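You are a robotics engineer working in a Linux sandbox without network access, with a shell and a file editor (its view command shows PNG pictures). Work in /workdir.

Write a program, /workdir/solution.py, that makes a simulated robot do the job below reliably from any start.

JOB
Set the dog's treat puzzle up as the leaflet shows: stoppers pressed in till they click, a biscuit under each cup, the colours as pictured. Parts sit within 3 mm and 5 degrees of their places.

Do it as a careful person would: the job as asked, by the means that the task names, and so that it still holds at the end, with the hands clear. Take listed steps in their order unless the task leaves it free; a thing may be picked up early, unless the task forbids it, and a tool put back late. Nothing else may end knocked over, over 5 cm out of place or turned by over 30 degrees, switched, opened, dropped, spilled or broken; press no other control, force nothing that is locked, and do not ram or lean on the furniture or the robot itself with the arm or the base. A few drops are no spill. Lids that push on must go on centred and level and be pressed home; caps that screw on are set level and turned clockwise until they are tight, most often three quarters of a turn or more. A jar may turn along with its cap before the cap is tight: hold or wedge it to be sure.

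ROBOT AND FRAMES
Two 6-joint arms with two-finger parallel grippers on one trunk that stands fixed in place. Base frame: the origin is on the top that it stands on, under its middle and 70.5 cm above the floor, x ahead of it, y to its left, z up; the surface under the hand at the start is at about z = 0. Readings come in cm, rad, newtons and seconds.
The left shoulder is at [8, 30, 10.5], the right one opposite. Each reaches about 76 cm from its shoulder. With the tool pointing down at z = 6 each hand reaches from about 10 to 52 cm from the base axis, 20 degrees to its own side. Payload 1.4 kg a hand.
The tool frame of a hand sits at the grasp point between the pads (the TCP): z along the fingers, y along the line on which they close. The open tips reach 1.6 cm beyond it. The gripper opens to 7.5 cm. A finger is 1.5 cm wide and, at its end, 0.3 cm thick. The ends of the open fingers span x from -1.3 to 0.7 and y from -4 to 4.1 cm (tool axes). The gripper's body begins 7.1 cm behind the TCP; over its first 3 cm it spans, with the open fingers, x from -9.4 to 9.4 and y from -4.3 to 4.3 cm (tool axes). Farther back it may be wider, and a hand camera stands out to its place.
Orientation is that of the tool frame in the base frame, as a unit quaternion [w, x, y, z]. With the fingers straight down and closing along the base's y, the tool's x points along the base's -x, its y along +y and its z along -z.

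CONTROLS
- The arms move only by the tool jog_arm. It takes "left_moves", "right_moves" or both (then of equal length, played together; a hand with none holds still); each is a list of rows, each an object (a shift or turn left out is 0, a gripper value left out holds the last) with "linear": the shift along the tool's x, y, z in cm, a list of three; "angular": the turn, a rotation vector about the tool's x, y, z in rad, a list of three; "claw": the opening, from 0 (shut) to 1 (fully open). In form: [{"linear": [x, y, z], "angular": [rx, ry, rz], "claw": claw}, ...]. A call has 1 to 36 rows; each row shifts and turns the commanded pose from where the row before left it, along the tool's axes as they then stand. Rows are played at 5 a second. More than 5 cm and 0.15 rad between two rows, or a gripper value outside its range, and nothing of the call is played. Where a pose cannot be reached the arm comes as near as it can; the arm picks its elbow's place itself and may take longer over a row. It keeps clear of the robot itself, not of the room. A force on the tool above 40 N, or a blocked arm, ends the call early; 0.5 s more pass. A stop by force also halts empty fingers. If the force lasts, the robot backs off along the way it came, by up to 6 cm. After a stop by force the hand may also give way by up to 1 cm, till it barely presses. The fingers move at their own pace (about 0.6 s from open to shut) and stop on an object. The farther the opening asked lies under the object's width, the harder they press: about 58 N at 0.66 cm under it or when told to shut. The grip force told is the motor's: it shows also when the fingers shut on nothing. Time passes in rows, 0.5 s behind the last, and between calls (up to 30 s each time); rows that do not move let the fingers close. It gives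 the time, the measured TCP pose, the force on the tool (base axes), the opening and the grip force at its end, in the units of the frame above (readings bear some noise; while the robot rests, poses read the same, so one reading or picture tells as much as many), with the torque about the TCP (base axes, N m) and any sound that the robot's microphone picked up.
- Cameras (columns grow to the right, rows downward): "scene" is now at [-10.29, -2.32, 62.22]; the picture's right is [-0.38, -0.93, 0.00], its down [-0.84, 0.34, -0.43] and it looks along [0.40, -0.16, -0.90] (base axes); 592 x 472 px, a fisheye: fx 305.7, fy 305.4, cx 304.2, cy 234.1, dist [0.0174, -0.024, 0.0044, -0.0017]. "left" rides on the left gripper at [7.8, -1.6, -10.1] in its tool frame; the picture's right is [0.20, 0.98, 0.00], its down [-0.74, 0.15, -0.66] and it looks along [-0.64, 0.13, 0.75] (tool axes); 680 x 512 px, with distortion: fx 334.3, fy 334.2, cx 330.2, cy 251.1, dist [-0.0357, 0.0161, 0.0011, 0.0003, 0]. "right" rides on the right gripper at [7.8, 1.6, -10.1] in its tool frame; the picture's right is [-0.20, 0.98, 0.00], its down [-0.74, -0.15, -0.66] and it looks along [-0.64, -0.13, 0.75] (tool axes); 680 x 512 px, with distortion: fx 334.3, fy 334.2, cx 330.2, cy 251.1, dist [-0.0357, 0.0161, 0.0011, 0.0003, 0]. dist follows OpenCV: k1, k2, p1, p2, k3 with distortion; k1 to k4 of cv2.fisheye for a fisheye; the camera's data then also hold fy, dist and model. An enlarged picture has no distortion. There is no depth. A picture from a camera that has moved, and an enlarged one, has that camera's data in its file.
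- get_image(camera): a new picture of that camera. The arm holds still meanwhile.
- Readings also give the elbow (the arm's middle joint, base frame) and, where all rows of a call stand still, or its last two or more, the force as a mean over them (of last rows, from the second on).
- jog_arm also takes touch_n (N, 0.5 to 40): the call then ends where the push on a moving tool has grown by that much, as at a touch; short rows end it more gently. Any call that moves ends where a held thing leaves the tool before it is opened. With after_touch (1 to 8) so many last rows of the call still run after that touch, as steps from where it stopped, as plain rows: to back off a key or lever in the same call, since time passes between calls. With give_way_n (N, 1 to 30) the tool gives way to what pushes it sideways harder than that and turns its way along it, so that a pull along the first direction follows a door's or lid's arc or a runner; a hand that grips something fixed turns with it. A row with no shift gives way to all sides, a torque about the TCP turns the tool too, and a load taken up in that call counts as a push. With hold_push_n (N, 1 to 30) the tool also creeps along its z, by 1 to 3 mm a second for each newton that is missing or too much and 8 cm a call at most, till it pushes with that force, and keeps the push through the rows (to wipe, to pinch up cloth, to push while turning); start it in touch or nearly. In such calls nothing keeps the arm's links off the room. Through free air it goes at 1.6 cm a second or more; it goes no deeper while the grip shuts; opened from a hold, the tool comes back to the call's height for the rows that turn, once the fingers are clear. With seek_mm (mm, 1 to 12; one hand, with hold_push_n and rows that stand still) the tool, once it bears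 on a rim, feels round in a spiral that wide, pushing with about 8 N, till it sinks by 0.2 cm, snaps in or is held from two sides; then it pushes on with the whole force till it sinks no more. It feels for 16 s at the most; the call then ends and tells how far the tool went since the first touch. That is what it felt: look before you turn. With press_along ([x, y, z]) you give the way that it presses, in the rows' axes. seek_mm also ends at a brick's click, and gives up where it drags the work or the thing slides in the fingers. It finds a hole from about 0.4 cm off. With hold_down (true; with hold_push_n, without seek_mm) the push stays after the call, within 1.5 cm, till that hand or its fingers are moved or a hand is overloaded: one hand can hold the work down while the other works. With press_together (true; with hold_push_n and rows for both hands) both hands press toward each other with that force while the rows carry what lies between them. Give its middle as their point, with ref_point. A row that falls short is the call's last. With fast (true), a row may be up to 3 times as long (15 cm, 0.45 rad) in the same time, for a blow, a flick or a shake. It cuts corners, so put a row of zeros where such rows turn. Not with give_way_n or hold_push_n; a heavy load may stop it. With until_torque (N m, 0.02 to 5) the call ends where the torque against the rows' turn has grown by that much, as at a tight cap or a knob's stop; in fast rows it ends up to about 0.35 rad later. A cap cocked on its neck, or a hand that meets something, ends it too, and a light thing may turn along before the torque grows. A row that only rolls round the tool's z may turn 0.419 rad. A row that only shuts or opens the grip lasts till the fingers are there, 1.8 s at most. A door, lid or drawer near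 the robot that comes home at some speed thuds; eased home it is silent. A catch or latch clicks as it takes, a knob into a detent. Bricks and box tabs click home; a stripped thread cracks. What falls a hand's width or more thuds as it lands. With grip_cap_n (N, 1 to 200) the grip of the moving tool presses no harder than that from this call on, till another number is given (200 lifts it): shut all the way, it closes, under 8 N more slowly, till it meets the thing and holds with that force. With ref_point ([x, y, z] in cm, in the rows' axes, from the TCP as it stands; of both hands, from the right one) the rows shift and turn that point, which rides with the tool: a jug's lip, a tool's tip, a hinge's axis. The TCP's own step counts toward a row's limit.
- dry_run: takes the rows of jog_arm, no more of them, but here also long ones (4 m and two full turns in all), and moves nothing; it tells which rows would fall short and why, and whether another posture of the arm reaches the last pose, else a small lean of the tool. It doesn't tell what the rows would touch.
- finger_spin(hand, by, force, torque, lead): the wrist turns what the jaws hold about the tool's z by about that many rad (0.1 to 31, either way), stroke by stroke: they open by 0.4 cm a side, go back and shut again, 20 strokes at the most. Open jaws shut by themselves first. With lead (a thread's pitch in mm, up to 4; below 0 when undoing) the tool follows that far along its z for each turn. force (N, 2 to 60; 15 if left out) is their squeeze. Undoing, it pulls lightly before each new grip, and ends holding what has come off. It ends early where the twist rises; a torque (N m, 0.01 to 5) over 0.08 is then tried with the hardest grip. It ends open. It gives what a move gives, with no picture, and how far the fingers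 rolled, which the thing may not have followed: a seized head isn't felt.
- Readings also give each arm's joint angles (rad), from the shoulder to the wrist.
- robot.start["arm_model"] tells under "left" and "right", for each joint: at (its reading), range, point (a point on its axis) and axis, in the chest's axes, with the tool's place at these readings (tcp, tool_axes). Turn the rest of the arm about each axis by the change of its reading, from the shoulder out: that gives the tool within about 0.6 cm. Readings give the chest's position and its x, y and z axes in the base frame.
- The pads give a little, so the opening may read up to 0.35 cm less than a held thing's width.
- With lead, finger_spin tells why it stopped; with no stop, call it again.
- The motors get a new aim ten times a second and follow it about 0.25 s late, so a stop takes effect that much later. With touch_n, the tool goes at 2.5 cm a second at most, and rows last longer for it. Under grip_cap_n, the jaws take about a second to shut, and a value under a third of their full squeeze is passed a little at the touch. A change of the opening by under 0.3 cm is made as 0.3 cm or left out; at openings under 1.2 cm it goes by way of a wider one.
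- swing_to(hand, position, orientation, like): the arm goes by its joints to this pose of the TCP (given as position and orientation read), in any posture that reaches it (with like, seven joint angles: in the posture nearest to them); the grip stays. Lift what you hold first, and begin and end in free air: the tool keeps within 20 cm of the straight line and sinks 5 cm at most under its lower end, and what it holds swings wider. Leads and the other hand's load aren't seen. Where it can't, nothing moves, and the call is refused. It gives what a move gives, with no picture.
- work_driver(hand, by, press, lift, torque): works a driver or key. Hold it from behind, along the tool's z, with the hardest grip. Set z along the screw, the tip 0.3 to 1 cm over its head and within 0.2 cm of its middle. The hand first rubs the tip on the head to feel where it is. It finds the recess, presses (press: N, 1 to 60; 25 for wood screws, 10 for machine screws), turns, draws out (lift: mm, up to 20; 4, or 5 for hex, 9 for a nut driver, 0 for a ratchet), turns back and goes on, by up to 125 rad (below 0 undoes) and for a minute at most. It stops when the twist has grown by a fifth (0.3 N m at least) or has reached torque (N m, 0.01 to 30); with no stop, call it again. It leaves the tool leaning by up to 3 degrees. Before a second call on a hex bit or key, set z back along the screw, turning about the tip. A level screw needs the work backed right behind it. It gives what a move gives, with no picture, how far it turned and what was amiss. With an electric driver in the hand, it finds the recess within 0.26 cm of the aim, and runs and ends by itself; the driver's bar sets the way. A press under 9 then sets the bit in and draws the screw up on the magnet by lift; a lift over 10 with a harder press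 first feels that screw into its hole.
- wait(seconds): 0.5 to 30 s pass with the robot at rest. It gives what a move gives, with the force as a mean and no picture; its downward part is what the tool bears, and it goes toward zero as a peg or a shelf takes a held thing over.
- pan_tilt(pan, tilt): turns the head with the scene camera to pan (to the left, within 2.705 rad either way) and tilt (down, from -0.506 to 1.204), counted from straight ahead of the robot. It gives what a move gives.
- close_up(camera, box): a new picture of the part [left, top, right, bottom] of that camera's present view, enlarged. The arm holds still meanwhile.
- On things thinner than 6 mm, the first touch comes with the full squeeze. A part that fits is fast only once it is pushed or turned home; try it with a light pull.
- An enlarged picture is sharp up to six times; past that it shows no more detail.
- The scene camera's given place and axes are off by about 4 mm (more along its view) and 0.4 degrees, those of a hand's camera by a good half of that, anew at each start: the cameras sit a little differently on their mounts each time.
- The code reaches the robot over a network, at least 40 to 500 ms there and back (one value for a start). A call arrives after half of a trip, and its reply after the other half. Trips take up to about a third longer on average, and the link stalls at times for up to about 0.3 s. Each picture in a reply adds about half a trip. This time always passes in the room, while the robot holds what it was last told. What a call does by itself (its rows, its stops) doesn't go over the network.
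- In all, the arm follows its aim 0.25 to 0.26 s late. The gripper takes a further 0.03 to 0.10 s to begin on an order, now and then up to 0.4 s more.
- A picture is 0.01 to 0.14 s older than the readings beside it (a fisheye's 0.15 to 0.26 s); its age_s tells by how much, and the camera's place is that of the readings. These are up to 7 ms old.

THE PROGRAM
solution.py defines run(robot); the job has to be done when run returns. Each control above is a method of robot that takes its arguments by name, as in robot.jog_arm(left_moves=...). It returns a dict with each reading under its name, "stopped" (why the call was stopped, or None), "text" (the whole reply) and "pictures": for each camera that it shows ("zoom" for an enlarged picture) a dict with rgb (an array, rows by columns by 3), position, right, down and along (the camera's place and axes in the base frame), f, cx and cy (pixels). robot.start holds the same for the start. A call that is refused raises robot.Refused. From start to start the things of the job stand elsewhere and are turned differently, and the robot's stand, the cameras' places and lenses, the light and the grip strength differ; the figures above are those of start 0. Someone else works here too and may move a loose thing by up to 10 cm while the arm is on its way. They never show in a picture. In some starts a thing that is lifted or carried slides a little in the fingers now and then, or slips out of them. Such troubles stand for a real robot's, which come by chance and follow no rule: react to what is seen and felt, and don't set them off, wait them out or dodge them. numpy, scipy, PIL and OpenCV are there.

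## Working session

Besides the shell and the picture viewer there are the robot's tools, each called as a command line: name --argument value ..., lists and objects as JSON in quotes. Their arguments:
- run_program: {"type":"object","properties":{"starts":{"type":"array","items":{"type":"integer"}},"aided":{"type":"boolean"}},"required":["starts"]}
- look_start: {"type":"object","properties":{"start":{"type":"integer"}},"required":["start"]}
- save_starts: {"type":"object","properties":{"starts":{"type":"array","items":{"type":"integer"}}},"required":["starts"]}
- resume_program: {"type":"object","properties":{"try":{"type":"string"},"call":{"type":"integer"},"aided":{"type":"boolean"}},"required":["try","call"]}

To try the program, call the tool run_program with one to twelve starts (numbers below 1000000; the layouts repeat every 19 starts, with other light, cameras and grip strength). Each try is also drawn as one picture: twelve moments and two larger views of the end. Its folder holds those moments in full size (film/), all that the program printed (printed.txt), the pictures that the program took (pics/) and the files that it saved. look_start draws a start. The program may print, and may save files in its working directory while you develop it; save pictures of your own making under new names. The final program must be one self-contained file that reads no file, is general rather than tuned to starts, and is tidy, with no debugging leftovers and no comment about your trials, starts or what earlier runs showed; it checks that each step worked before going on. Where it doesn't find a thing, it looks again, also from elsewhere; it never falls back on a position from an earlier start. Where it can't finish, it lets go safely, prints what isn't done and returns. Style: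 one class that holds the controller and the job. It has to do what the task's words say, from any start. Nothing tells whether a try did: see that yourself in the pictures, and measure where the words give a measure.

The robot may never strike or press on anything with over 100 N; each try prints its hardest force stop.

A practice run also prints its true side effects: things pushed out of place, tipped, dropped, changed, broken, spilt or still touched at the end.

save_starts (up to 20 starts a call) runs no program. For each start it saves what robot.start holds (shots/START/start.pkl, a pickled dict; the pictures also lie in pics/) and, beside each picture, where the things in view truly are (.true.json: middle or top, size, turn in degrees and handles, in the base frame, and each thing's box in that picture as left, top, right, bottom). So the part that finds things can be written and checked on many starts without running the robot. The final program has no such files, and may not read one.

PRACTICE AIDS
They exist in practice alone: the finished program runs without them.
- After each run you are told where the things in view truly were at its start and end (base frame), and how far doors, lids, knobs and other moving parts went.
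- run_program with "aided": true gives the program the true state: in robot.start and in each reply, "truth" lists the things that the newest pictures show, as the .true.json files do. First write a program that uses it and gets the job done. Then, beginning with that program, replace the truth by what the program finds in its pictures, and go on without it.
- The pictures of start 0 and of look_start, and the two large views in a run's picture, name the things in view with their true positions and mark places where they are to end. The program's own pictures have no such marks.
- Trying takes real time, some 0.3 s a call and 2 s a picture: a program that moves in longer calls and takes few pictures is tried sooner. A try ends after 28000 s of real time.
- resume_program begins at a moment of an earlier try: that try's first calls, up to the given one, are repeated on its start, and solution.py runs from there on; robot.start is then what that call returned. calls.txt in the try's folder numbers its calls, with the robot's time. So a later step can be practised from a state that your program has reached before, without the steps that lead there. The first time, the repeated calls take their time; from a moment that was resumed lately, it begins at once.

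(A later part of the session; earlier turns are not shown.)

```bash
cd /workdir && ls && wc -l src/*.py && cat build.sh && cat src/a_geom.py
```

```text
build.sh
dev.py
ed.py
kin.py
layouts.py
lg.sh
pics
refit.py
resume.py
runs
scene.py
shapefit.py
shots
show.py
sm.sh
solution.py
src
start0
tmp
util.py
view.py
vis.py
  571 src/a_geom.py
  198 src/b_parts.py
  211 src/c_arm.py
  770 src/d_job.py
  221 src/z_dev.py
 1971 total
#!/bin/sh
cd /workdir
cat src/a_geom.py src/b_parts.py src/c_arm.py src/d_job.py > tmp/core.py
if [ "$1" = final ]; then cp tmp/core.py solution.py; else cat tmp/core.py src/z_dev.py > solution.py; fi
python3 -m py_compile solution.py && wc -l solution.py; rm -rf __pycache__
"""Sets up the dog's treat puzzle in the leaflet's order: uprights, bottles, stoppers, biscuits, cups.

Lengths are in cm and poses are 4x4 matrices. Every part has a solid model. Its pose is measured by
fitting the model's edges to a picture; a held part and its seat are measured in the same picture,
so the errors of the arm and of the camera's mount drop out of the last correction.
"""
from collections import Counter
from contextlib import suppress
from functools import lru_cache
from itertools import islice, permutations, product
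from types import SimpleNamespace

import cv2
import numpy as np
from scipy.optimize import least_squares
from scipy.spatial import ConvexHull
from scipy.spatial.transform import Rotation

X, Y, Z = np.eye(3)
DEG = np.pi / 180


# ---------------------------------------------------------------- poses

def pose(rotation=None, position=(0, 0, 0)):
    T = np.eye(4)
    if rotation is not None:
        T[:3, :3] = rotation
    T[:3, 3] = position
    return T


def from_axes(axes, position):
    u, _, vt = np.linalg.svd(np.transpose(axes))
    return pose(u @ vt, position)


def shift(x=0.0, y=0.0, z=0.0):
    return pose(None, (x, y, z))


def turn(vector):
    """The pose that turns about the origin by a rotation vector."""
    return pose(cv2.Rodrigues(np.asarray(vector, float))[0])


def turn_about(point, vector):
    return shift(*point) @ turn(vector) @ shift(*-np.asarray(point))


def inverse(T):
    return pose(T[:3, :3].T, -T[:3, :3].T @ T[:3, 3])


def carry(T, points):
    return np.asarray(points, float) @ T[:3, :3].T + T[:3, 3]


def rotvec(T):
    return Rotation.from_matrix(T[:3, :3]).as_rotvec()


def unit(v):
    v = np.asarray(v, float)
    return v / np.maximum(np.linalg.norm(v, axis=-1, keepdims=True), 1e-9)


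def heading(T):
    """Direction of a pose's x axis seen from above, in degrees."""
    return np.degrees(np.arctan2(T[1, 0], T[0, 0]))


def tilt(T):
    """Angle between a pose's z axis and the vertical, in degrees."""
    return np.degrees(np.arccos(np.clip(T[2, 2], -1, 1)))


def wrap(degrees, period=360):
    return (degrees + period / 2) % period - period / 2


def level(position, yaw=0.0):
    return shift(*position) @ turn(Z * yaw * DEG)


def tool_pose(position, yaw, lean):
    """Fingers down, leaning by `lean` degrees towards the heading `yaw` and closing across it."""
    return level(position, yaw) @ turn(Y * (180 - lean) * DEG)


def between(A, B, share):
    start, end = A[:3, 3], B[:3, 3]
    rotation = A[:3, :3] @ turn(rotvec(inverse(A) @ B) * share)[:3, :3]
    return pose(rotation, start + (end - start) * share)


def difference(A, B):
    """Shift and turn (base axes) that lead from pose A to pose B."""
    return np.r_[B[:3, 3] - A[:3, 3], rotvec(B @ inverse(A))]


def distance(A, B):
    return np.linalg.norm(B[:3, 3] - A[:3, 3])


def angle(A, B):
    return np.degrees(np.linalg.norm(rotvec(B @ inverse(A))))


# ---------------------------------------------------------------- solid models
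# An edge sample is a row: point, tangent, and the normals of the two faces that meet there.

def line_samples(a, b, normal_a, normal_b, step=0.2, most=200):
    a, b = np.asarray(a, float), np.asarray(b, float)
    count = int(np.clip(round(np.linalg.norm(b - a) / step), 1, most))
    points = a + np.outer((np.arange(count) + 0.5) / count, b - a)
    return np.hstack([points, np.tile(np.r_[unit(b - a), normal_a, normal_b], (count, 1))])


def circle(count):
    angles = np.arange(count) * 2 * np.pi / count
    return np.c_[np.cos(angles), np.sin(angles), np.zeros(count)]


def ring_samples(centre, radius, slope_a, slope_b, count=48):
    """A level circle; a slope is the (radial, upward) normal of an adjoining face."""
    radial = circle(count)
    normals = [radial * out + Z * up for out, up in (slope_a, slope_b)]
    return np.hstack([np.asarray(centre) + radius * radial, np.cross(Z, radial)] + normals)


def rim(centre, radius):
    """The edge of a round hole in a level face."""
    return ring_samples(centre, radius, (0, 1), (-0.2, -1), max(24, int(24 * radius)))


def moved_samples(T, samples):
    rows = samples.reshape(-1, 4, 3) @ T[:3, :3].T
    rows[:, 0] += T[:3, 3]
    return rows.reshape(-1, 12)


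def core_of(corners, count=40):
    """Points spread through the inside of a convex solid."""
    mixes = np.random.default_rng(0).dirichlet(np.full(len(corners), 1.5 / len(corners)), count)
    return 0.8 * mixes @ corners + 0.2 * corners.mean(0)


def hull(points, **spacing):
    """A convex solid with flat faces."""
    points = np.asarray(points, float)
    mesh = ConvexHull(points)
    edges = []
    for i, neighbours in enumerate(mesh.neighbors):
        for j in neighbours[neighbours > i]:
            normal_a, normal_b = mesh.equations[i, :3], mesh.equations[j, :3]
            if normal_a @ normal_b < 0.995:
                a, b = np.intersect1d(mesh.simplices[i], mesh.simplices[j])
                edges.append(line_samples(points[a], points[b], normal_a, normal_b, **spacing))
    planes = np.unique(mesh.equations.round(5), axis=0)
    return SimpleNamespace(planes=planes, edges=np.vstack(edges), corners=points, core=core_of(points),
                           profile=None, slopes=None, frame=np.eye(4))


def stack(*layers, **spacing):
    """The hull of level rectangles, each given as (z, x from, x to, y from, y to)."""
    return hull([(x, y, z) for z, x0, x1, y0, y1 in layers for x in (x0, x1) for y in (y0, y1)], **spacing)


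def lathe(*profile):
    """A convex solid of revolution about the z axis, from (radius, height) pairs."""
    profile = np.asarray(profile, float)
    slopes = [(0, -1)] + [unit([dz, -dr]) for dr, dz in np.diff(profile, axis=0)] + [(0, 1)]
    rings = [ring_samples(Z * z, r, slopes[i], slopes[i + 1], max(16, int(24 * r)))
             for i, (r, z) in enumerate(profile)]
    corners = np.vstack([r * circle(16) + Z * z for r, z in profile])
    planes = np.unique(ConvexHull(corners).equations.round(5), axis=0)
    return SimpleNamespace(planes=planes, edges=np.vstack(rings), corners=corners, core=core_of(corners),
                           profile=profile, slopes=slopes[1:-1], frame=np.eye(4))


def moved(T, solid):
    return SimpleNamespace(planes=solid.planes @ inverse(T), edges=moved_samples(T, solid.edges),
                           corners=carry(T, solid.corners), core=carry(T, solid.core),
                           profile=solid.profile, slopes=solid.slopes, frame=T @ solid.frame)


def lathe_outline(solid, eye):
    """The lines along which a solid of revolution curves away from the eye."""
    eye = carry(inverse(solid.frame), eye)
    away, direction = np.hypot(eye[0], eye[1]), np.arctan2(eye[1], eye[0])
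    lines = [np.zeros((0, 12))]
    for (r0, z0), (r1, z1), (out, up) in zip(solid.profile, solid.profile[1:], solid.slopes):
        cosine = (r0 - up * (eye[2] - z0) / out) / max(away, 1e-6)
        for side in (-1, 1) if abs(cosine) < 1 else ():
            radial = carry(turn(Z * (direction + side * np.arccos(cosine))), X)
            a, b, normal = radial * r0 + Z * z0, radial * r1 + Z * z1, radial * out + Z * up
            towards = 0.1 * unit(eye - a)
            lines.append(line_samples(a, b, normal + towards, normal - towards))
    return moved_samples(solid.frame, np.vstack(lines))


def shape(solids, colours=(), rims=(), blur=0.03, **facts):
    """A thing made of convex solids, with the rims of its holes; `blur` is how unsure its outline is."""
    points = np.vstack([solid.edges[::3, :3] for solid in solids] + [solid.corners for solid in solids])
    middle = (points.min(0) + points.max(0)) / 2
    return SimpleNamespace(solids=solids, colours=colours, rims=np.vstack([np.zeros((0, 12)), *rims]), blur=blur,
                           points=points, middle=middle, radius=np.linalg.norm(points - middle, axis=1).max(), **facts)


def lowest(body, T):
    return (body.points @ T[2, :3]).min() + T[2, 3]


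def clearance(bodies, obstacles, enough=3.0):
    """The least distance between two lists of (shape, pose); negative where they overlap."""
    least = enough
    for a, place_a in bodies:
        for b, place_b in obstacles:
            a_in_b = inverse(place_b) @ place_a
            for inner, outer, T in (a, b, a_in_b), (b, a, inverse(a_in_b)):
                points = carry(T, inner.points)
                points = points[np.linalg.norm(points - outer.middle, axis=1) < outer.radius + least]
                if len(points) == 0:
                    break
                least = min(least, *(-depth_in(solid, points).max() for solid in outer.solids))
    return least


def hidden_by(solid, points, eye, margin):
    """Which points have the solid, grown by the margin, between them and the eye."""
    start = points @ solid.planes[:, :3].T + solid.planes[:, 3] - margin
    rate = (eye - points) @ solid.planes[:, :3].T
    at = -start / np.where(np.abs(rate) < 1e-9, 1e-9, rate)
    enter = np.where(rate <= -1e-9, at, 0).max(axis=1, initial=0)
    leave = np.where(rate > -1e-9, at, 1).min(axis=1, initial=1)
    return enter < leave


def depth_in(solid, points):
    """How far points lie inside a solid; outside it, minus a lower bound of their distance."""
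    return -(points @ solid.planes[:, :3].T + solid.planes[:, 3]).max(axis=-1)


def hidden_by_others(points, eye, others):
    hidden, rays = np.zeros(len(points), bool), unit(points - eye)
    for other, place in others:
        back = inverse(place)
        near = np.linalg.norm(np.cross(rays, carry(place, other.middle) - eye), axis=1) < other.radius + other.blur
        for solid in other.solids if near.any() else ():
            hidden[near] |= hidden_by(solid, carry(back, points[near]), carry(back, eye), other.blur)
    return hidden


def visible_edges(part, T, eye):
    """The part's edge samples that the eye sees, which lie on its outline, and their solids' numbers."""
    local_eye = carry(inverse(T), eye)
    groups = []
    for solid in part.solids:
        samples = solid.edges
        if solid.profile is not None:
            samples = np.vstack([samples, lathe_outline(solid, local_eye)])
        for other in part.solids:
            if other is not solid:
                samples = samples[depth_in(other, samples[:, :3]) < -0.015]
        groups.append(samples)
    groups[0] = np.vstack([groups[0], part.rims])
    samples = np.vstack(groups)
    owner = np.repeat(np.arange(len(groups)), [len(group) for group in groups])
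    sight = local_eye - samples[:, :3]
    front_a, front_b = (samples[:, 6:9] * sight).sum(1) > 0, (samples[:, 9:] * sight).sum(1) > 0
    seen, outline = front_a | front_b, front_a ^ front_b
    for solid in part.solids:
        seen[seen] = ~hidden_by(solid, samples[seen, :3], local_eye, -0.02)
    return samples[seen], outline[seen], owner[seen]


# ---------------------------------------------------------------- pictures

def make_view(picture):
    """A picture with its camera; `T` is the camera's pose."""
    rgb = np.ascontiguousarray(picture["rgb"][..., :3], np.float32)
    return SimpleNamespace(
        smooth=cv2.GaussianBlur(rgb, (0, 0), 0.7), hiders=[],
        T=from_axes([picture["right"], picture["down"], picture["along"]], picture["position"]),
        size=np.array(rgb.shape[1::-1]), f=np.array([picture["f"], picture.get("fy", picture["f"])]),
        centre=np.array([picture["cx"], picture["cy"]]), fisheye=picture.get("model") == "fisheye",
        dist=np.asarray(picture.get("dist", np.zeros(5)), float))


def project(view, points):
    """Pixels of points in the base frame; points behind the camera land far outside the picture."""
    local = carry(inverse(view.T), points)
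    depth = np.maximum(local[..., 2], 1e-3)
    x, y, k = local[..., 0] / depth, local[..., 1] / depth, view.dist
    r2 = x * x + y * y
    if view.fisheye:
        radius = np.sqrt(r2) + 1e-9
        theta = np.arctan(radius)
        gain = theta / radius * np.polyval([k[3], k[2], k[1], k[0], 1], theta * theta)
        x, y = x * gain, y * gain
    else:
        r2 = np.minimum(r2, 2.5)
        gain = 1 + r2 * (k[0] + r2 * (k[1] + r2 * k[4]))
        skew = 2 * np.clip(k[2] * y + k[3] * x, -0.1, 0.1)
        x, y = x * (gain + skew) + k[3] * r2, y * (gain + skew) + k[2] * r2
    return np.stack([x, y], -1) * view.f + view.centre


def in_picture(view, pixels, margin=3):
    return ((pixels > margin) & (pixels < view.size - 1 - margin)).all(-1)


def sample(image, pixels):
    """The image's values at pixels, given as an array of any shape that ends in 2."""
    flat = np.clip(pixels.reshape(-1, 2), -10, 5000).astype(np.float32)
    count = len(flat)
    flat = np.vstack([flat, np.zeros((256 - count % 256, 2), np.float32)]).reshape(-1, 256, 2)
    values = cv2.remap(image, flat, None, cv2.INTER_LINEAR, borderMode=cv2.BORDER_REPLICATE)
    return values.reshape(-1, *image.shape[2:])[:count].reshape(pixels.shape[:-1] + image.shape[2:])


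def chroma(rgb):
    """Colour without brightness: a point in the plane whose angle is the hue; grey lies at 0."""
    rgb = np.asarray(rgb, float)
    return rgb @ np.array([[1, 0], [-0.5, 0.866], [-0.5, -0.866]]) / (rgb.sum(-1, keepdims=True) + 20)


def likeness(colours, reference, slack=1.0):
    """1 where colours have the reference's chroma, falling quickly with hue and slowly with saturation."""
    size = np.linalg.norm(reference, axis=-1)
    along = unit(reference + 1e-6)
    offset = chroma(colours) - reference
    saturation = (offset * along).sum(-1) / (0.05 + 0.4 * size)
    hue = (offset * along[..., ::-1] * [1, -1]).sum(-1) / (0.035 + 0.03 * size)
    return np.exp(-0.5 * (saturation ** 2 + hue ** 2) / slack ** 2)


def resemblance(colours, rgb):
    """How like a colour the colours are, allowing for light, shade and overexposed channels."""
    rgb, full = np.asarray(rgb, float), colours > 235
    gain = (colours * ~full).sum(-1, keepdims=True) / np.maximum((rgb * ~full).sum(-1, keepdims=True), 1)
    colours = np.where(full, np.maximum(colours, gain * rgb), colours)
    brightness = np.log((colours.sum(-1) + 20) / rgb.sum(-1))
    return likeness(colours, chroma(rgb)) * np.exp(-0.5 * (brightness / 0.55) ** 2)


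def in_sight(view, points, others):
    hidden = hidden_by_others(points, view.T[:3, 3], [*others, *view.hiders])
    return in_picture(view, project(view, points)) & ~hidden


def seen_colours(view, points, others=()):
    """The picture's colours at those of the points that it shows."""
    return sample(view.smooth, project(view, points[in_sight(view, points, others)]))


def edge_candidates(view, part, T, others, reach):
    """For each visible edge sample, the likeliest colour steps across it within `reach` cm."""
    samples, outline, owner = visible_edges(part, T, view.T[:3, 3])
    keep = in_sight(view, carry(T, samples[:, :3]), others)
    if (keep & outline).sum() < 3:
        return None
    sight = keep[outline].mean()
    samples, outline, owner = samples[keep], outline[keep], owner[keep]
    placed = moved_samples(T, samples)
    points = placed[:, :3]
    pixels = project(view, points)
    along = unit(project(view, points + 0.01 * placed[:, 3:6]) - pixels)
    across = along[:, ::-1] * [1, -1]
    outward = project(view, points + 0.01 * (placed[:, 6:9] + placed[:, 9:])) - pixels
    across *= np.where((outward * across).sum(1) < 0, -1, 1)[:, None]
    scale = view.f[0] / np.median(np.linalg.norm(points - view.T[:3, 3], axis=1))
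    span = max(2.5, reach * scale)
    step = max(0.5, span / 30)
    offsets = np.arange(-np.ceil(span / step) - 2, np.ceil(span / step) + 3) * step
    line = pixels[:, None] + offsets[:, None] * across[:, None]
    profile = sum(sample(view.smooth, line + side * along[:, None]) for side in (-2, 0, 2)) / 3
    slope = np.linalg.norm(profile[:, 2:] - profile[:, :-2], axis=2)
    peaks = np.where((slope[:, 1:-1] > slope[:, :-2]) & (slope[:, 1:-1] >= slope[:, 2:]), slope[:, 1:-1], 0)
    best = np.argsort(-peaks, axis=1)[:, :5]
    before, top, after = (np.take_along_axis(slope, best + i, 1) for i in range(3))
    refinement = np.clip(0.5 * (before - after) / np.minimum(before - 2 * top + after, -1e-6), -1, 1)
    offset = offsets[best + 2] + refinement * step
    strength = np.maximum(np.take_along_axis(peaks, best, 1) - 2, 0)
    weight = strength / (strength + 6)
    inner, outer = (sample(view.smooth, pixels[:, None] + (offset + side)[..., None] * across[:, None])
                    for side in (-2, 2))
    for number, solid in enumerate(part.solids):
        rows = outline & (owner == number)
        colours = seen_colours(view, carry(T, solid.core), others) if rows.any() else ()
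        if len(colours) > 3:
            own = np.median(chroma(colours), axis=0)
            weight[rows] *= (0.2 + 0.8 * likeness(inner[rows], own, 1.5)) * (1 - 0.4 * likeness(outer[rows], own))
    weight[~outline] *= 0.3
    return SimpleNamespace(view=view, points=samples[:, :3], outline=outline, pixels=pixels, across=across,
                           offset=offset, weight=weight, span=span, scale=scale, sight=sight)


def edge_slopes(found, T, pivot):
    """By how many pixels each sample moves across its edge for 1 cm along each of the pivot's axes."""
    points = carry(T, found.points)
    pixels = project(found.view, points)
    return np.stack([((project(found.view, points + 1e-3 * axis) - pixels) * found.across).sum(1) * 1e3
                     for axis in (T @ pivot)[:3, :3].T], 1)


def likely_shifts(found, T, pivot, spread, reach, count):
    """The shifts within reach, well apart, at which the most edge samples meet a candidate."""
    ranges = [np.linspace(-1, 1, 11) * min(reach, 3 * s) if s > reach / 12 else [0.0] for s in spread[:3]]
    shifts = np.stack(np.meshgrid(*ranges), -1).reshape(-1, 3)
    some = slice(None, None, 1 + len(found.points) // 250)
    gaps = found.offset[some, None] - (edge_slopes(found, T, pivot)[some] @ shifts.T)[..., None]
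    near = np.maximum(1 - np.abs(gaps) / max(1.5, found.span / 4), 0)
    votes = (near * found.weight[some, None]).max(2).mean(0) - 0.01 * ((shifts / spread[:3]) ** 2).sum(1)
    for _ in range(count):
        best = shifts[np.argmax(votes)]
        yield best
        votes[np.linalg.norm(shifts - best, axis=1) < 0.45 * reach] -= 1


def edge_residuals(found, T, tolerance):
    """Each sample's distance in pixels to its likeliest candidate, with that match's weight."""
    travelled = ((project(found.view, carry(T, found.points)) - found.pixels) * found.across).sum(1)
    gaps = found.offset - travelled[:, None]
    weights = found.weight / (1 + (gaps / tolerance) ** 2) ** 2
    best = weights.argmax(1)[:, None]
    return np.take_along_axis(gaps, best, 1)[:, 0], np.take_along_axis(weights, best, 1)[:, 0]


def fit(view, part, guess, spread, reach, others=(), starts=None, pivot=None, tries=1):
    """Fits a part's pose to the edges in a picture, looking up to `reach` cm from the guess or `starts`.

    `spread` is how far the pose may be from the guess: three shifts (cm) and three turns (degrees)
    in the frame `pivot`, by default the part's own axes at its middle. The result's `score` ranks it
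    among others, and `sight` tells how much of the outline was in sight.
    """
    spread = np.asarray(spread, float)
    prior = 1 / np.r_[spread[:3], spread[3:] * DEG] ** 2
    pivot = shift(*part.middle) if pivot is None else pivot
    back = inverse(pivot)

    def departure(T):
        offset = inverse(guess @ pivot) @ T @ pivot
        return np.r_[offset[:3, 3], rotvec(offset)]

    def refine(T, stages):
        while stages[-1] > 0.1:
            stages.append(stages[-1] * 0.55)
        for stage in stages + stages[-1:]:
            found = edge_candidates(view, part, T, others, stage)
            if found is None:
                return unseen
            for narrowing in (0.6, 0.45, 0.35, 0.25):
                gaps, weights = edge_residuals(found, T, max(found.span * narrowing, 0.7))
                weights = weights / (0.3 + (0.02 * found.scale) ** 2)
                slopes = edge_slopes(found, T, pivot)
                jacobian = np.hstack([slopes, np.cross(carry(back, found.points), slopes)])
                step = np.linalg.solve(np.diag(prior) + jacobian.T @ (jacobian * weights[:, None]),
                                       jacobian.T @ (gaps * weights) - prior * departure(T))
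                T = T @ pivot @ shift(*step[:3]) @ turn(step[3:]) @ back
        support = edge_residuals(found, T, 1.0)[1].sum() / max(found.outline.sum(), 12)
        return SimpleNamespace(T=T, sight=found.sight, score=support - 0.002 * prior @ departure(T) ** 2)

    unseen = SimpleNamespace(T=guess, sight=0.0, score=-np.inf)
    results = [unseen]
    for start in starts or [guess]:
        first = edge_candidates(view, part, start, others, reach)
        for offset in likely_shifts(first, start, pivot, spread, reach, tries) if first else ():
            results.append(refine(start @ pivot @ shift(*offset) @ back, [reach * (0.6 if tries == 1 else 0.35)]))
    return best_of(results)


def best_of(fits):
    return max(fits, key=lambda result: result.score)


def colour_match(view, part, T, others=()):
    """How well the picture has each of the part's colours where it should be, from 0 to 1."""
    matches = []
    for colour in set(part.colours):
        core = np.vstack([solid.core for solid, own in zip(part.solids, part.colours) if own == colour])
        colours = seen_colours(view, carry(T, core), others)
        if len(colours) > 5:
            matches.append(np.percentile(resemblance(colours, colour), 70))
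    return min(matches, default=0.0)


def along_edges(view, pixels, across, things):
    """Which edge pixels lie on an edge of one of the things that runs the same way."""
    eye, shared = view.T[:3, 3], np.zeros(len(pixels), bool)
    for thing, T in things:
        samples = moved_samples(T, visible_edges(thing, T, eye)[0])
        middles = project(view, samples[:, :3])
        near = ((middles > pixels.min(0) - 15) & (middles < pixels.max(0) + 15)).all(1)
        samples, middles = samples[near], middles[near]
        along = unit(project(view, samples[:, :3] + 0.01 * samples[:, 3:6]) - middles)
        scale = view.f[0] / np.linalg.norm(samples[:, :3] - eye, axis=1)
        gaps = pixels[:, None] - middles
        close = (np.linalg.norm(gaps, axis=2) < 2 + 0.4 * scale) & (np.abs((gaps * across[:, None]).sum(2)) < 1 + 0.2 * scale)
        shared |= (close & (np.abs(across @ along.T) < 0.5)).any(1)
    return shared


def clarity(view, part, T, others=(), doubt=0.0):
    """The share of a part's outline at which the picture has an edge, however faint, that runs the same way.

    What is hidden or lies on the edges of other things cannot be checked; `doubt` of it counts as missing.
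    """
    found = edge_candidates(view, part, T, others, 0.1)
    if found is None:
        return 0.0
    pixels, across = found.pixels[found.outline], found.across[found.outline, None]
    along = across[..., ::-1] * [1, -1]

    def change(at, step, aside):
        pairs = [sample(view.smooth, at + step + k * aside) - sample(view.smooth, at - step + k * aside)
                 for k in (-1, 0, 1)]
        return np.linalg.norm(np.mean(pairs, axis=0), axis=-1)

    near = pixels[:, None] + np.linspace(-1, 1, 5)[:, None] * (1 + 0.03 * found.scale) * across
    steps, ripples = change(near, across, 2 * along), change(near, 2 * along, across) / 2
    edges = np.take_along_axis(steps ** 2 / (steps ** 2 + 3 * ripples ** 2 + 25), steps.argmax(1)[:, None], 1)
    edges = edges[~along_edges(view, pixels, across[:, 0], others), 0]
    edges = np.r_[edges, [0.5] * (12 - len(edges))]
    return edges.sum() / (len(edges) + doubt * max(0, len(pixels) / found.sight - len(edges)))


def search(view, part, attitudes, places, count, variants=1):
    """The likeliest poses of a part in a picture: one of the attitudes, shifted to one of the places.

    Of the `count` poses, no more than `variants` lie at one place.
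    """
    palette = list(dict.fromkeys(part.colours))
    alike = np.dstack([resemblance(view.smooth, colour) for colour in palette]).astype(np.float32)
    likely = cv2.blur(alike[..., 0], (15, 15))

    def rate(spots, samples, colours):
        """For each spot, how well the outline's samples part the colours inside from others outside."""
        across = unit(np.cross(samples[:, 3:6], samples[:, :3] + spots.mean(0) - eye))
        across *= part.grain * np.sign((across * (samples[:, 6:9] + samples[:, 9:])).sum(1))[:, None]
        inner, outer = (project(view, spots[:, None] + samples[:, :3] + side * across) for side in (-1, 1))
        own = np.s_[:, np.arange(len(colours)), colours]
        step = np.linalg.norm(sample(view.smooth, inner) - sample(view.smooth, outer), axis=-1)
        edge = step / (step + 25) * sample(alike, inner)[own] * (1 - 0.5 * sample(alike, outer)[own])
        return (edge * in_picture(view, outer)).sum(1) / max(len(colours), 1)

    eye, hits = view.T[:3, 3], []
    tiles = np.unique(places // 15, axis=0, return_inverse=True)[1].ravel()
    for attitude in attitudes:
        pixels = project(view, places + carry(attitude, part.middle))
        possible = in_picture(view, pixels) & (sample(likely, pixels) > 0.2)
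        for tile in np.unique(tiles[possible]):
            spots = places[possible & (tiles == tile)]
            samples, outline, owner = visible_edges(part, attitude, eye - spots.mean(0))
            for most in 14, 60:
                some = np.flatnonzero(outline)[::1 + outline.sum() // most]
                colours = np.array([palette.index(part.colours[i]) for i in owner[some]], int)
                scores = rate(spots, moved_samples(attitude, samples[some]), colours)
                best = np.argsort(-scores)[:100]
                spots, scores = spots[best], scores[best]
            hits += [(score, spot, attitude) for score, spot in zip(scores[:40], spots) if score > 0.1]
    chosen, middle = [], shift(*part.middle)
    for _, place, attitude in sorted(hits, key=lambda hit: -hit[0])[:2000]:
        T = shift(*place) @ attitude
        near = [other for other in chosen if distance(T @ middle, other @ middle) < 2]
        if len(near) < variants and all(angle(T, other) > 15 for other in near):
            chosen.append(T)
        if len(chosen) == count:
            break
    return chosen
```

```bash
cd /workdir && cat src/b_parts.py
```

```text
# ---------------------------------------------------------------- the puzzle's parts
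# The board's x axis points from its wells to its mortises. A part's origin is the middle of its underside,
# but a bottle's lies between its pins.

WOOD, WHITE = (205, 165, 105), (225, 224, 220)
BOARD_TOP, TRAY_FLOOR = 2.4, 0.4
COLUMNS = (8.3, 0.0, -8.3)
MORTISES = [shift(5, y, 0.9) for y in COLUMNS]
CRADLES = [shift(5, y, 13.15) for y in (4.15, -4.15)]
WELLS = [shift(-5, y, 1.9) for y in COLUMNS]
HOLLOWS = [shift(-5, y, 1.52) for y in COLUMNS]
MOUTH = shift(z=1.19)
PAD = np.array([-0.3, 0, 0.9])


def upright_solids():
    solids = [[(1.5, -2, 2, -0.8, 0.8), (11.85, -2, 2, -0.8, 0.8)],
              [(0, -1.37, 1.37, -0.67, 0.67), (0.13, -1.5, 1.5, -0.8, 0.8), (1.5, -1.5, 1.5, -0.8, 0.8)]]
    prong = (11.85, 0.47, 2), (13.4, 0.47, 2), (13.8, 0.685, 2), (14.2, 0.9, 1.6)
    solids += [[(z, side * inner, side * outer, -0.8, 0.8) for z, inner, outer in prong] for side in (-1, 1)]
    return [stack(*layers, step=0.11, most=24) for layers in solids]


def pin_solids(side):
    collar, pin = lathe((0.8, 1.9), (0.8, 3.08), (0.66, 3.22)), lathe((0.4, 3.22), (0.4, 3.86), (0.26, 4))
    return [moved(turn(X * side * 90 * DEG), solid) for solid in (collar, pin)]


def board_rims():
    corners = np.array([(1.55, 0.85), (-1.55, 0.85), (-1.55, -0.85), (1.55, -0.85)])
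    for y in COLUMNS:
        yield rim((-5, y, BOARD_TOP), 2.72)
        for a, b in zip(corners, np.roll(corners, 1, axis=0)):
            inward = np.r_[-0.2 * unit(a + b), -1]
            yield line_samples(np.r_[a + (5, y), BOARD_TOP], np.r_[b + (5, y), BOARD_TOP], Z, inward, 0.15)


def board_with(items):
    """The board with these parts in their seats, as one shape."""
    slab = stack((0, -9.2, 9.2, -12.5, 12.5), (BOARD_TOP, -9.2, 9.2, -12.5, 12.5), step=0.4)
    solids = [slab] + [moved(item.seat, solid) for item in items for solid in item.kind.solids]
    colours = [(235, 195, 130)] + [colour for item in items for colour in item.kind.colours]
    return shape(solids, colours, board_rims(), name="board", grain=0.5)


def tray_rim(*rails):
    """What stands up from a tray's floor: its walls, and the rails of a rack."""
    sides = [stack((0, *side), (1.2, *side), step=0.6) for side in ((10.3, 11, -14, 14), (-10, 10, 14.3, 15))]
    return shape([moved(turn(Z * yaw * DEG), side) for side in sides for yaw in (0, 180)]
                 + [stack((TRAY_FLOOR, *rail), (2, *rail), step=0.4) for rail in rails])


def grasps(*kinds):
    """Ways to hold a standing part, from (turn about it, height of the pads, its width there, dislike)."""
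    return [SimpleNamespace(T=tool_pose(Z * height, yaw, lean) @ shift(*-PAD), width=width,
                            cost=dislike + ((lean - 22) / 12) ** 2)
            for yaw, height, width, dislike in kinds for lean in (-6, 1, 8, 15, 22, 29, 36, 43)]


def part(name, solids, colours, rims=(), **facts):
    """A loose part, which looks the same after a turn by `period`.

    `force` is the grip on it (None if it is brittle) and `push` the most that it is pushed home with.
    It is carried to `hover` above its seat and can first touch the seat from `entry` above.
    Once dropped it may lie in one of its `falls` or be propped up in one of its `leans`, both given as
    (tilt, turn about itself). It is then taken at one of its `waists`, and comes to stand if it is let go
    at a tilt of no more than `steady`.
    """
    return shape(solids, colours, rims, name=name, grain=0.3, **facts)


def cup(name, colour):
    solids = [lathe((2.5, 0), (2.61, 0.11), (2.61, 0.8), (2.0, 3.4), (1.2, 3.9)),
              lathe((1.2, 3.9), (1.2, 5.5), (1.0, 5.7))]
    return part(name, solids, [colour] * 2, period=15, grasps=grasps((0, 5.0, 2.4, 0)), printed=0.65 * np.array(colour),
                force=18, push=4, entry=0.5, hover=3.5, waists=[4.7, 5.1], steady=35,
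                falls=[(103, 0)], leans=[(22, 0), (80, 0), (125, 0)])


BOARD = board_with([])
TRAY = shape([stack((0, -10.3, 10.3, -14.3, 14.3), (1.2, -11, 11, -15, 15), step=0.5)], [(100, 125, 95)],
             name="tray", grain=0.5)
RIM, RIM_WITH_RACK = tray_rim(), tray_rim((2.85, 3.55, -9.9, 9.9), (6.85, 7.55, -9.9, 9.9))
LEAFLET = shape([stack((0, 0, 19, -21, 21), (26.4, 14.5, 14.6, -21, 21), step=0.8)], [(185, 183, 175)],
                name="leaflet", grain=0.8)
PAGE = np.array([unit((14.5, 0, 26.4)), Y, (0, 0, 0)])
PICTURED_WELLS = np.array([(2.2, y, 4.05) for y in (-12.2, -15.3, -18.3)])
UPRIGHT = part("upright", upright_solids(), [WOOD] * 4, period=180, grasps=grasps((0, 9.5, 1.6, 0), (90, 10.5, 4.0, 6)),
               force=55, push=8, entry=1.5, hover=3.5, waists=[9.0, 7.5, 10.8, 5.0], steady=0,
               falls=[(90, 90), (90, 0)], leans=[(78, 90), (102, 90), (78, 0), (102, 0)])
BOTTLE = part("bottle", [lathe((1.92, -6.66), (2.1, -6.48), (2.1, 1.84)), *pin_solids(1), *pin_solids(-1)],
              [(205, 122, 52)] + [WHITE] * 4, [rim(Z * 1.84, 1.74)], period=180,
              grasps=grasps((90, -1.8, 4.2, 0), (70, -1.8, 4.2, 0.5), (110, -1.8, 4.2, 0.5), (0, 1.8, 4.2, 12)),
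              force=25, push=4, entry=2.75, hover=5.0, waists=[-3.0, -2.0, -4.6], steady=15,
              falls=[(90, 25), (90, -25)], leans=[(72, 0), (108, 0), (72, 60), (72, -60), (90, 90)])
STOPPER = part("stopper", [lathe((2.16, 0.65), (2.16, 1.76), (1.96, 1.96)), lathe((1.58, 0), (1.7, 0.18), (1.7, 0.65))],
               [WHITE] * 2, [rim(Z * 1.96, 0.7)], period=15, grasps=grasps((0, 1.6, 4.3, 0)),
               force=50, push=32, entry=0.65, hover=2.8, waists=[1.2], steady=65,
               falls=[(90, 0), (180, 0)], leans=[(25, 0), (60, 0), (120, 0), (155, 0)])
BISCUIT = part("biscuit", [lathe((1.2, 0), (1.45, 0.25), (1.45, 1.55), (1.2, 1.8))], [(135, 88, 58)], period=15,
               grasps=grasps((0, 1.45, 2.9, 0)), force=None, push=0, entry=0.4, hover=2.8, waists=[0.9], steady=45,
               falls=[(90, 0)], leans=[(25, 0), (60, 0)])
CUPS = [cup("red cup", (180, 60, 50)), cup("yellow cup", (215, 185, 70)), cup("blue cup", (60, 100, 165))]
KIT = [UPRIGHT] * 3 + [BOTTLE] * 2 + [STOPPER] * 2 + [BISCUIT] * 3 + CUPS
KINDS = {kind.name: kind for kind in KIT}


def resting(kind, rotation):
    """The pose in which a part that is turned so rests on the plane z = 0, with its middle over the origin."""
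    x, y, _ = carry(rotation, kind.middle)
    return shift(-x, -y, -lowest(kind, rotation)) @ rotation


def attitudes_of(kind, fallen):
    """The ways in which a part may stand or, after a fall, also lie or lean."""
    turns = [turn(Z * yaw * DEG) for yaw in (range(-90, 90, 10) if kind.period == 180 else [0])]
    for over, roll in kind.falls + kind.leans if fallen else ():
        yaws = np.arange(0, 360, min(15, 36 / kind.radius) / np.sin(over * DEG) if over < 180 else 360)
        turns += [turn(Z * yaw * DEG) @ turn(Y * over * DEG) @ turn(Z * roll * DEG) for yaw in yaws]
    return [resting(kind, rotation) for rotation in turns]


def settled(kind, T, eye, others):
    """A pose moved along the line of sight till the part rests on the table or on other things."""
    def is_free(T):
        return lowest(kind, T) > 0.1 and clearance([(kind, T)], others, 0) > -0.25

    if kind is BISCUIT and tilt(T) > 90:
        T = T @ turn_about(kind.middle, X * np.pi)
    sinks = is_free(T)
    step = shift(*(0.15 if sinks else -0.15) * unit(carry(T, kind.middle) - eye))
    for _ in range(30):
        if is_free(step @ T) != sinks:
            break
        T = step @ T
    return T


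def fit_resting(view, kind, T, others, reach, tipping=0.6, tries=3):
    """Fits a part that can slide and turn where it rests, and tip by about so many degrees."""
    upright_axes = inverse(T) @ shift(*carry(T, kind.middle))
    return fit(view, kind, T, (1, 1, 0.25, tipping, tipping, 8), reach, others, pivot=upright_axes, tries=tries)


def fit_loose(view, kind, T, others, fallen, reach, rounds=0):
    """Fits a loose part; in each further round also from turns in which it would look much the same."""
    def fit_from(start, reach, tries):
        if fallen:
            start = fit_resting(view, kind, settled(kind, start, view.T[:3, 3], others), others, reach, 8, tries).T
            return fit_resting(view, kind, settled(kind, start, view.T[:3, 3], others), others, 0.3, 4, 1)
        return fit_resting(view, kind, start, others, reach, tries=tries)

    turns = [Z * degrees for degrees in (-35, -15, 15, 35) if kind.period == 180]
    turns += [axis * degrees for axis in (X, Y) for degrees in (-20, 20) if fallen]
    best = fit_from(T, reach, 5 if reach > 0.75 else 3)
    for _ in range(rounds if turns else 0):
        other = best_of(fit_from(best.T @ turn_about(kind.middle, vector * DEG), 0.75, 2) for vector in turns)
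        if other.score < best.score + 0.02:
            break
        best = other
    return best


def agreement(views, kind, T, others):
    """How much the pictures, each of which may be a little off, speak for a pose or against it."""
    fits = [fit(view, kind, T, (0.4, 0.4, 0.4, 1, 1, 1), 0.7, others, tries=3) for view in views]
    return sum(result.sight * (clarity(view, kind, result.T, others) + result.score - 1.05)
               for view, result in zip(views, fits) if result.sight)


def pads_on(grip):
    """In a held part's frame: the point between the pads, with y across them and z along the part."""
    tool = inverse(grip)
    across = unit(tool[:3, 1] * [1, 1, 0])
    return from_axes([np.cross(across, Z), across, Z], carry(tool, PAD))


def slack(item):
    """How far a held part can slide before it leaves the fingers."""
    return max(0.1, item.kind.points[:, 2].max() - pads_on(item.grip)[2, 3])


def fit_held(view, kind, tool, grips, others, loose=False):
    """Fits a held part, which can only shift and turn as the pads let it, from each of the grips."""
    spread = (0.6, 0.12, 0.6, 2, 10) if loose else (0.6, 0.08, 0.6, 1, 8)
    return fit(view, kind, tool @ grips[0], (*spread, 8 if kind is BOTTLE else 0.7), 0.6, others,
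               starts=[tool @ grip for grip in grips], pivot=pads_on(grips[0]), tries=4)


def round_about(point, reach):
    """The ranges of x and y within reach of a point."""
    return point[:2, None] + (-reach, reach)


def table_places(x_range, y_range, z, step):
    return np.stack(np.meshgrid(np.arange(*x_range, step), np.arange(*y_range, step), [z]), -1).reshape(-1, 3)
```

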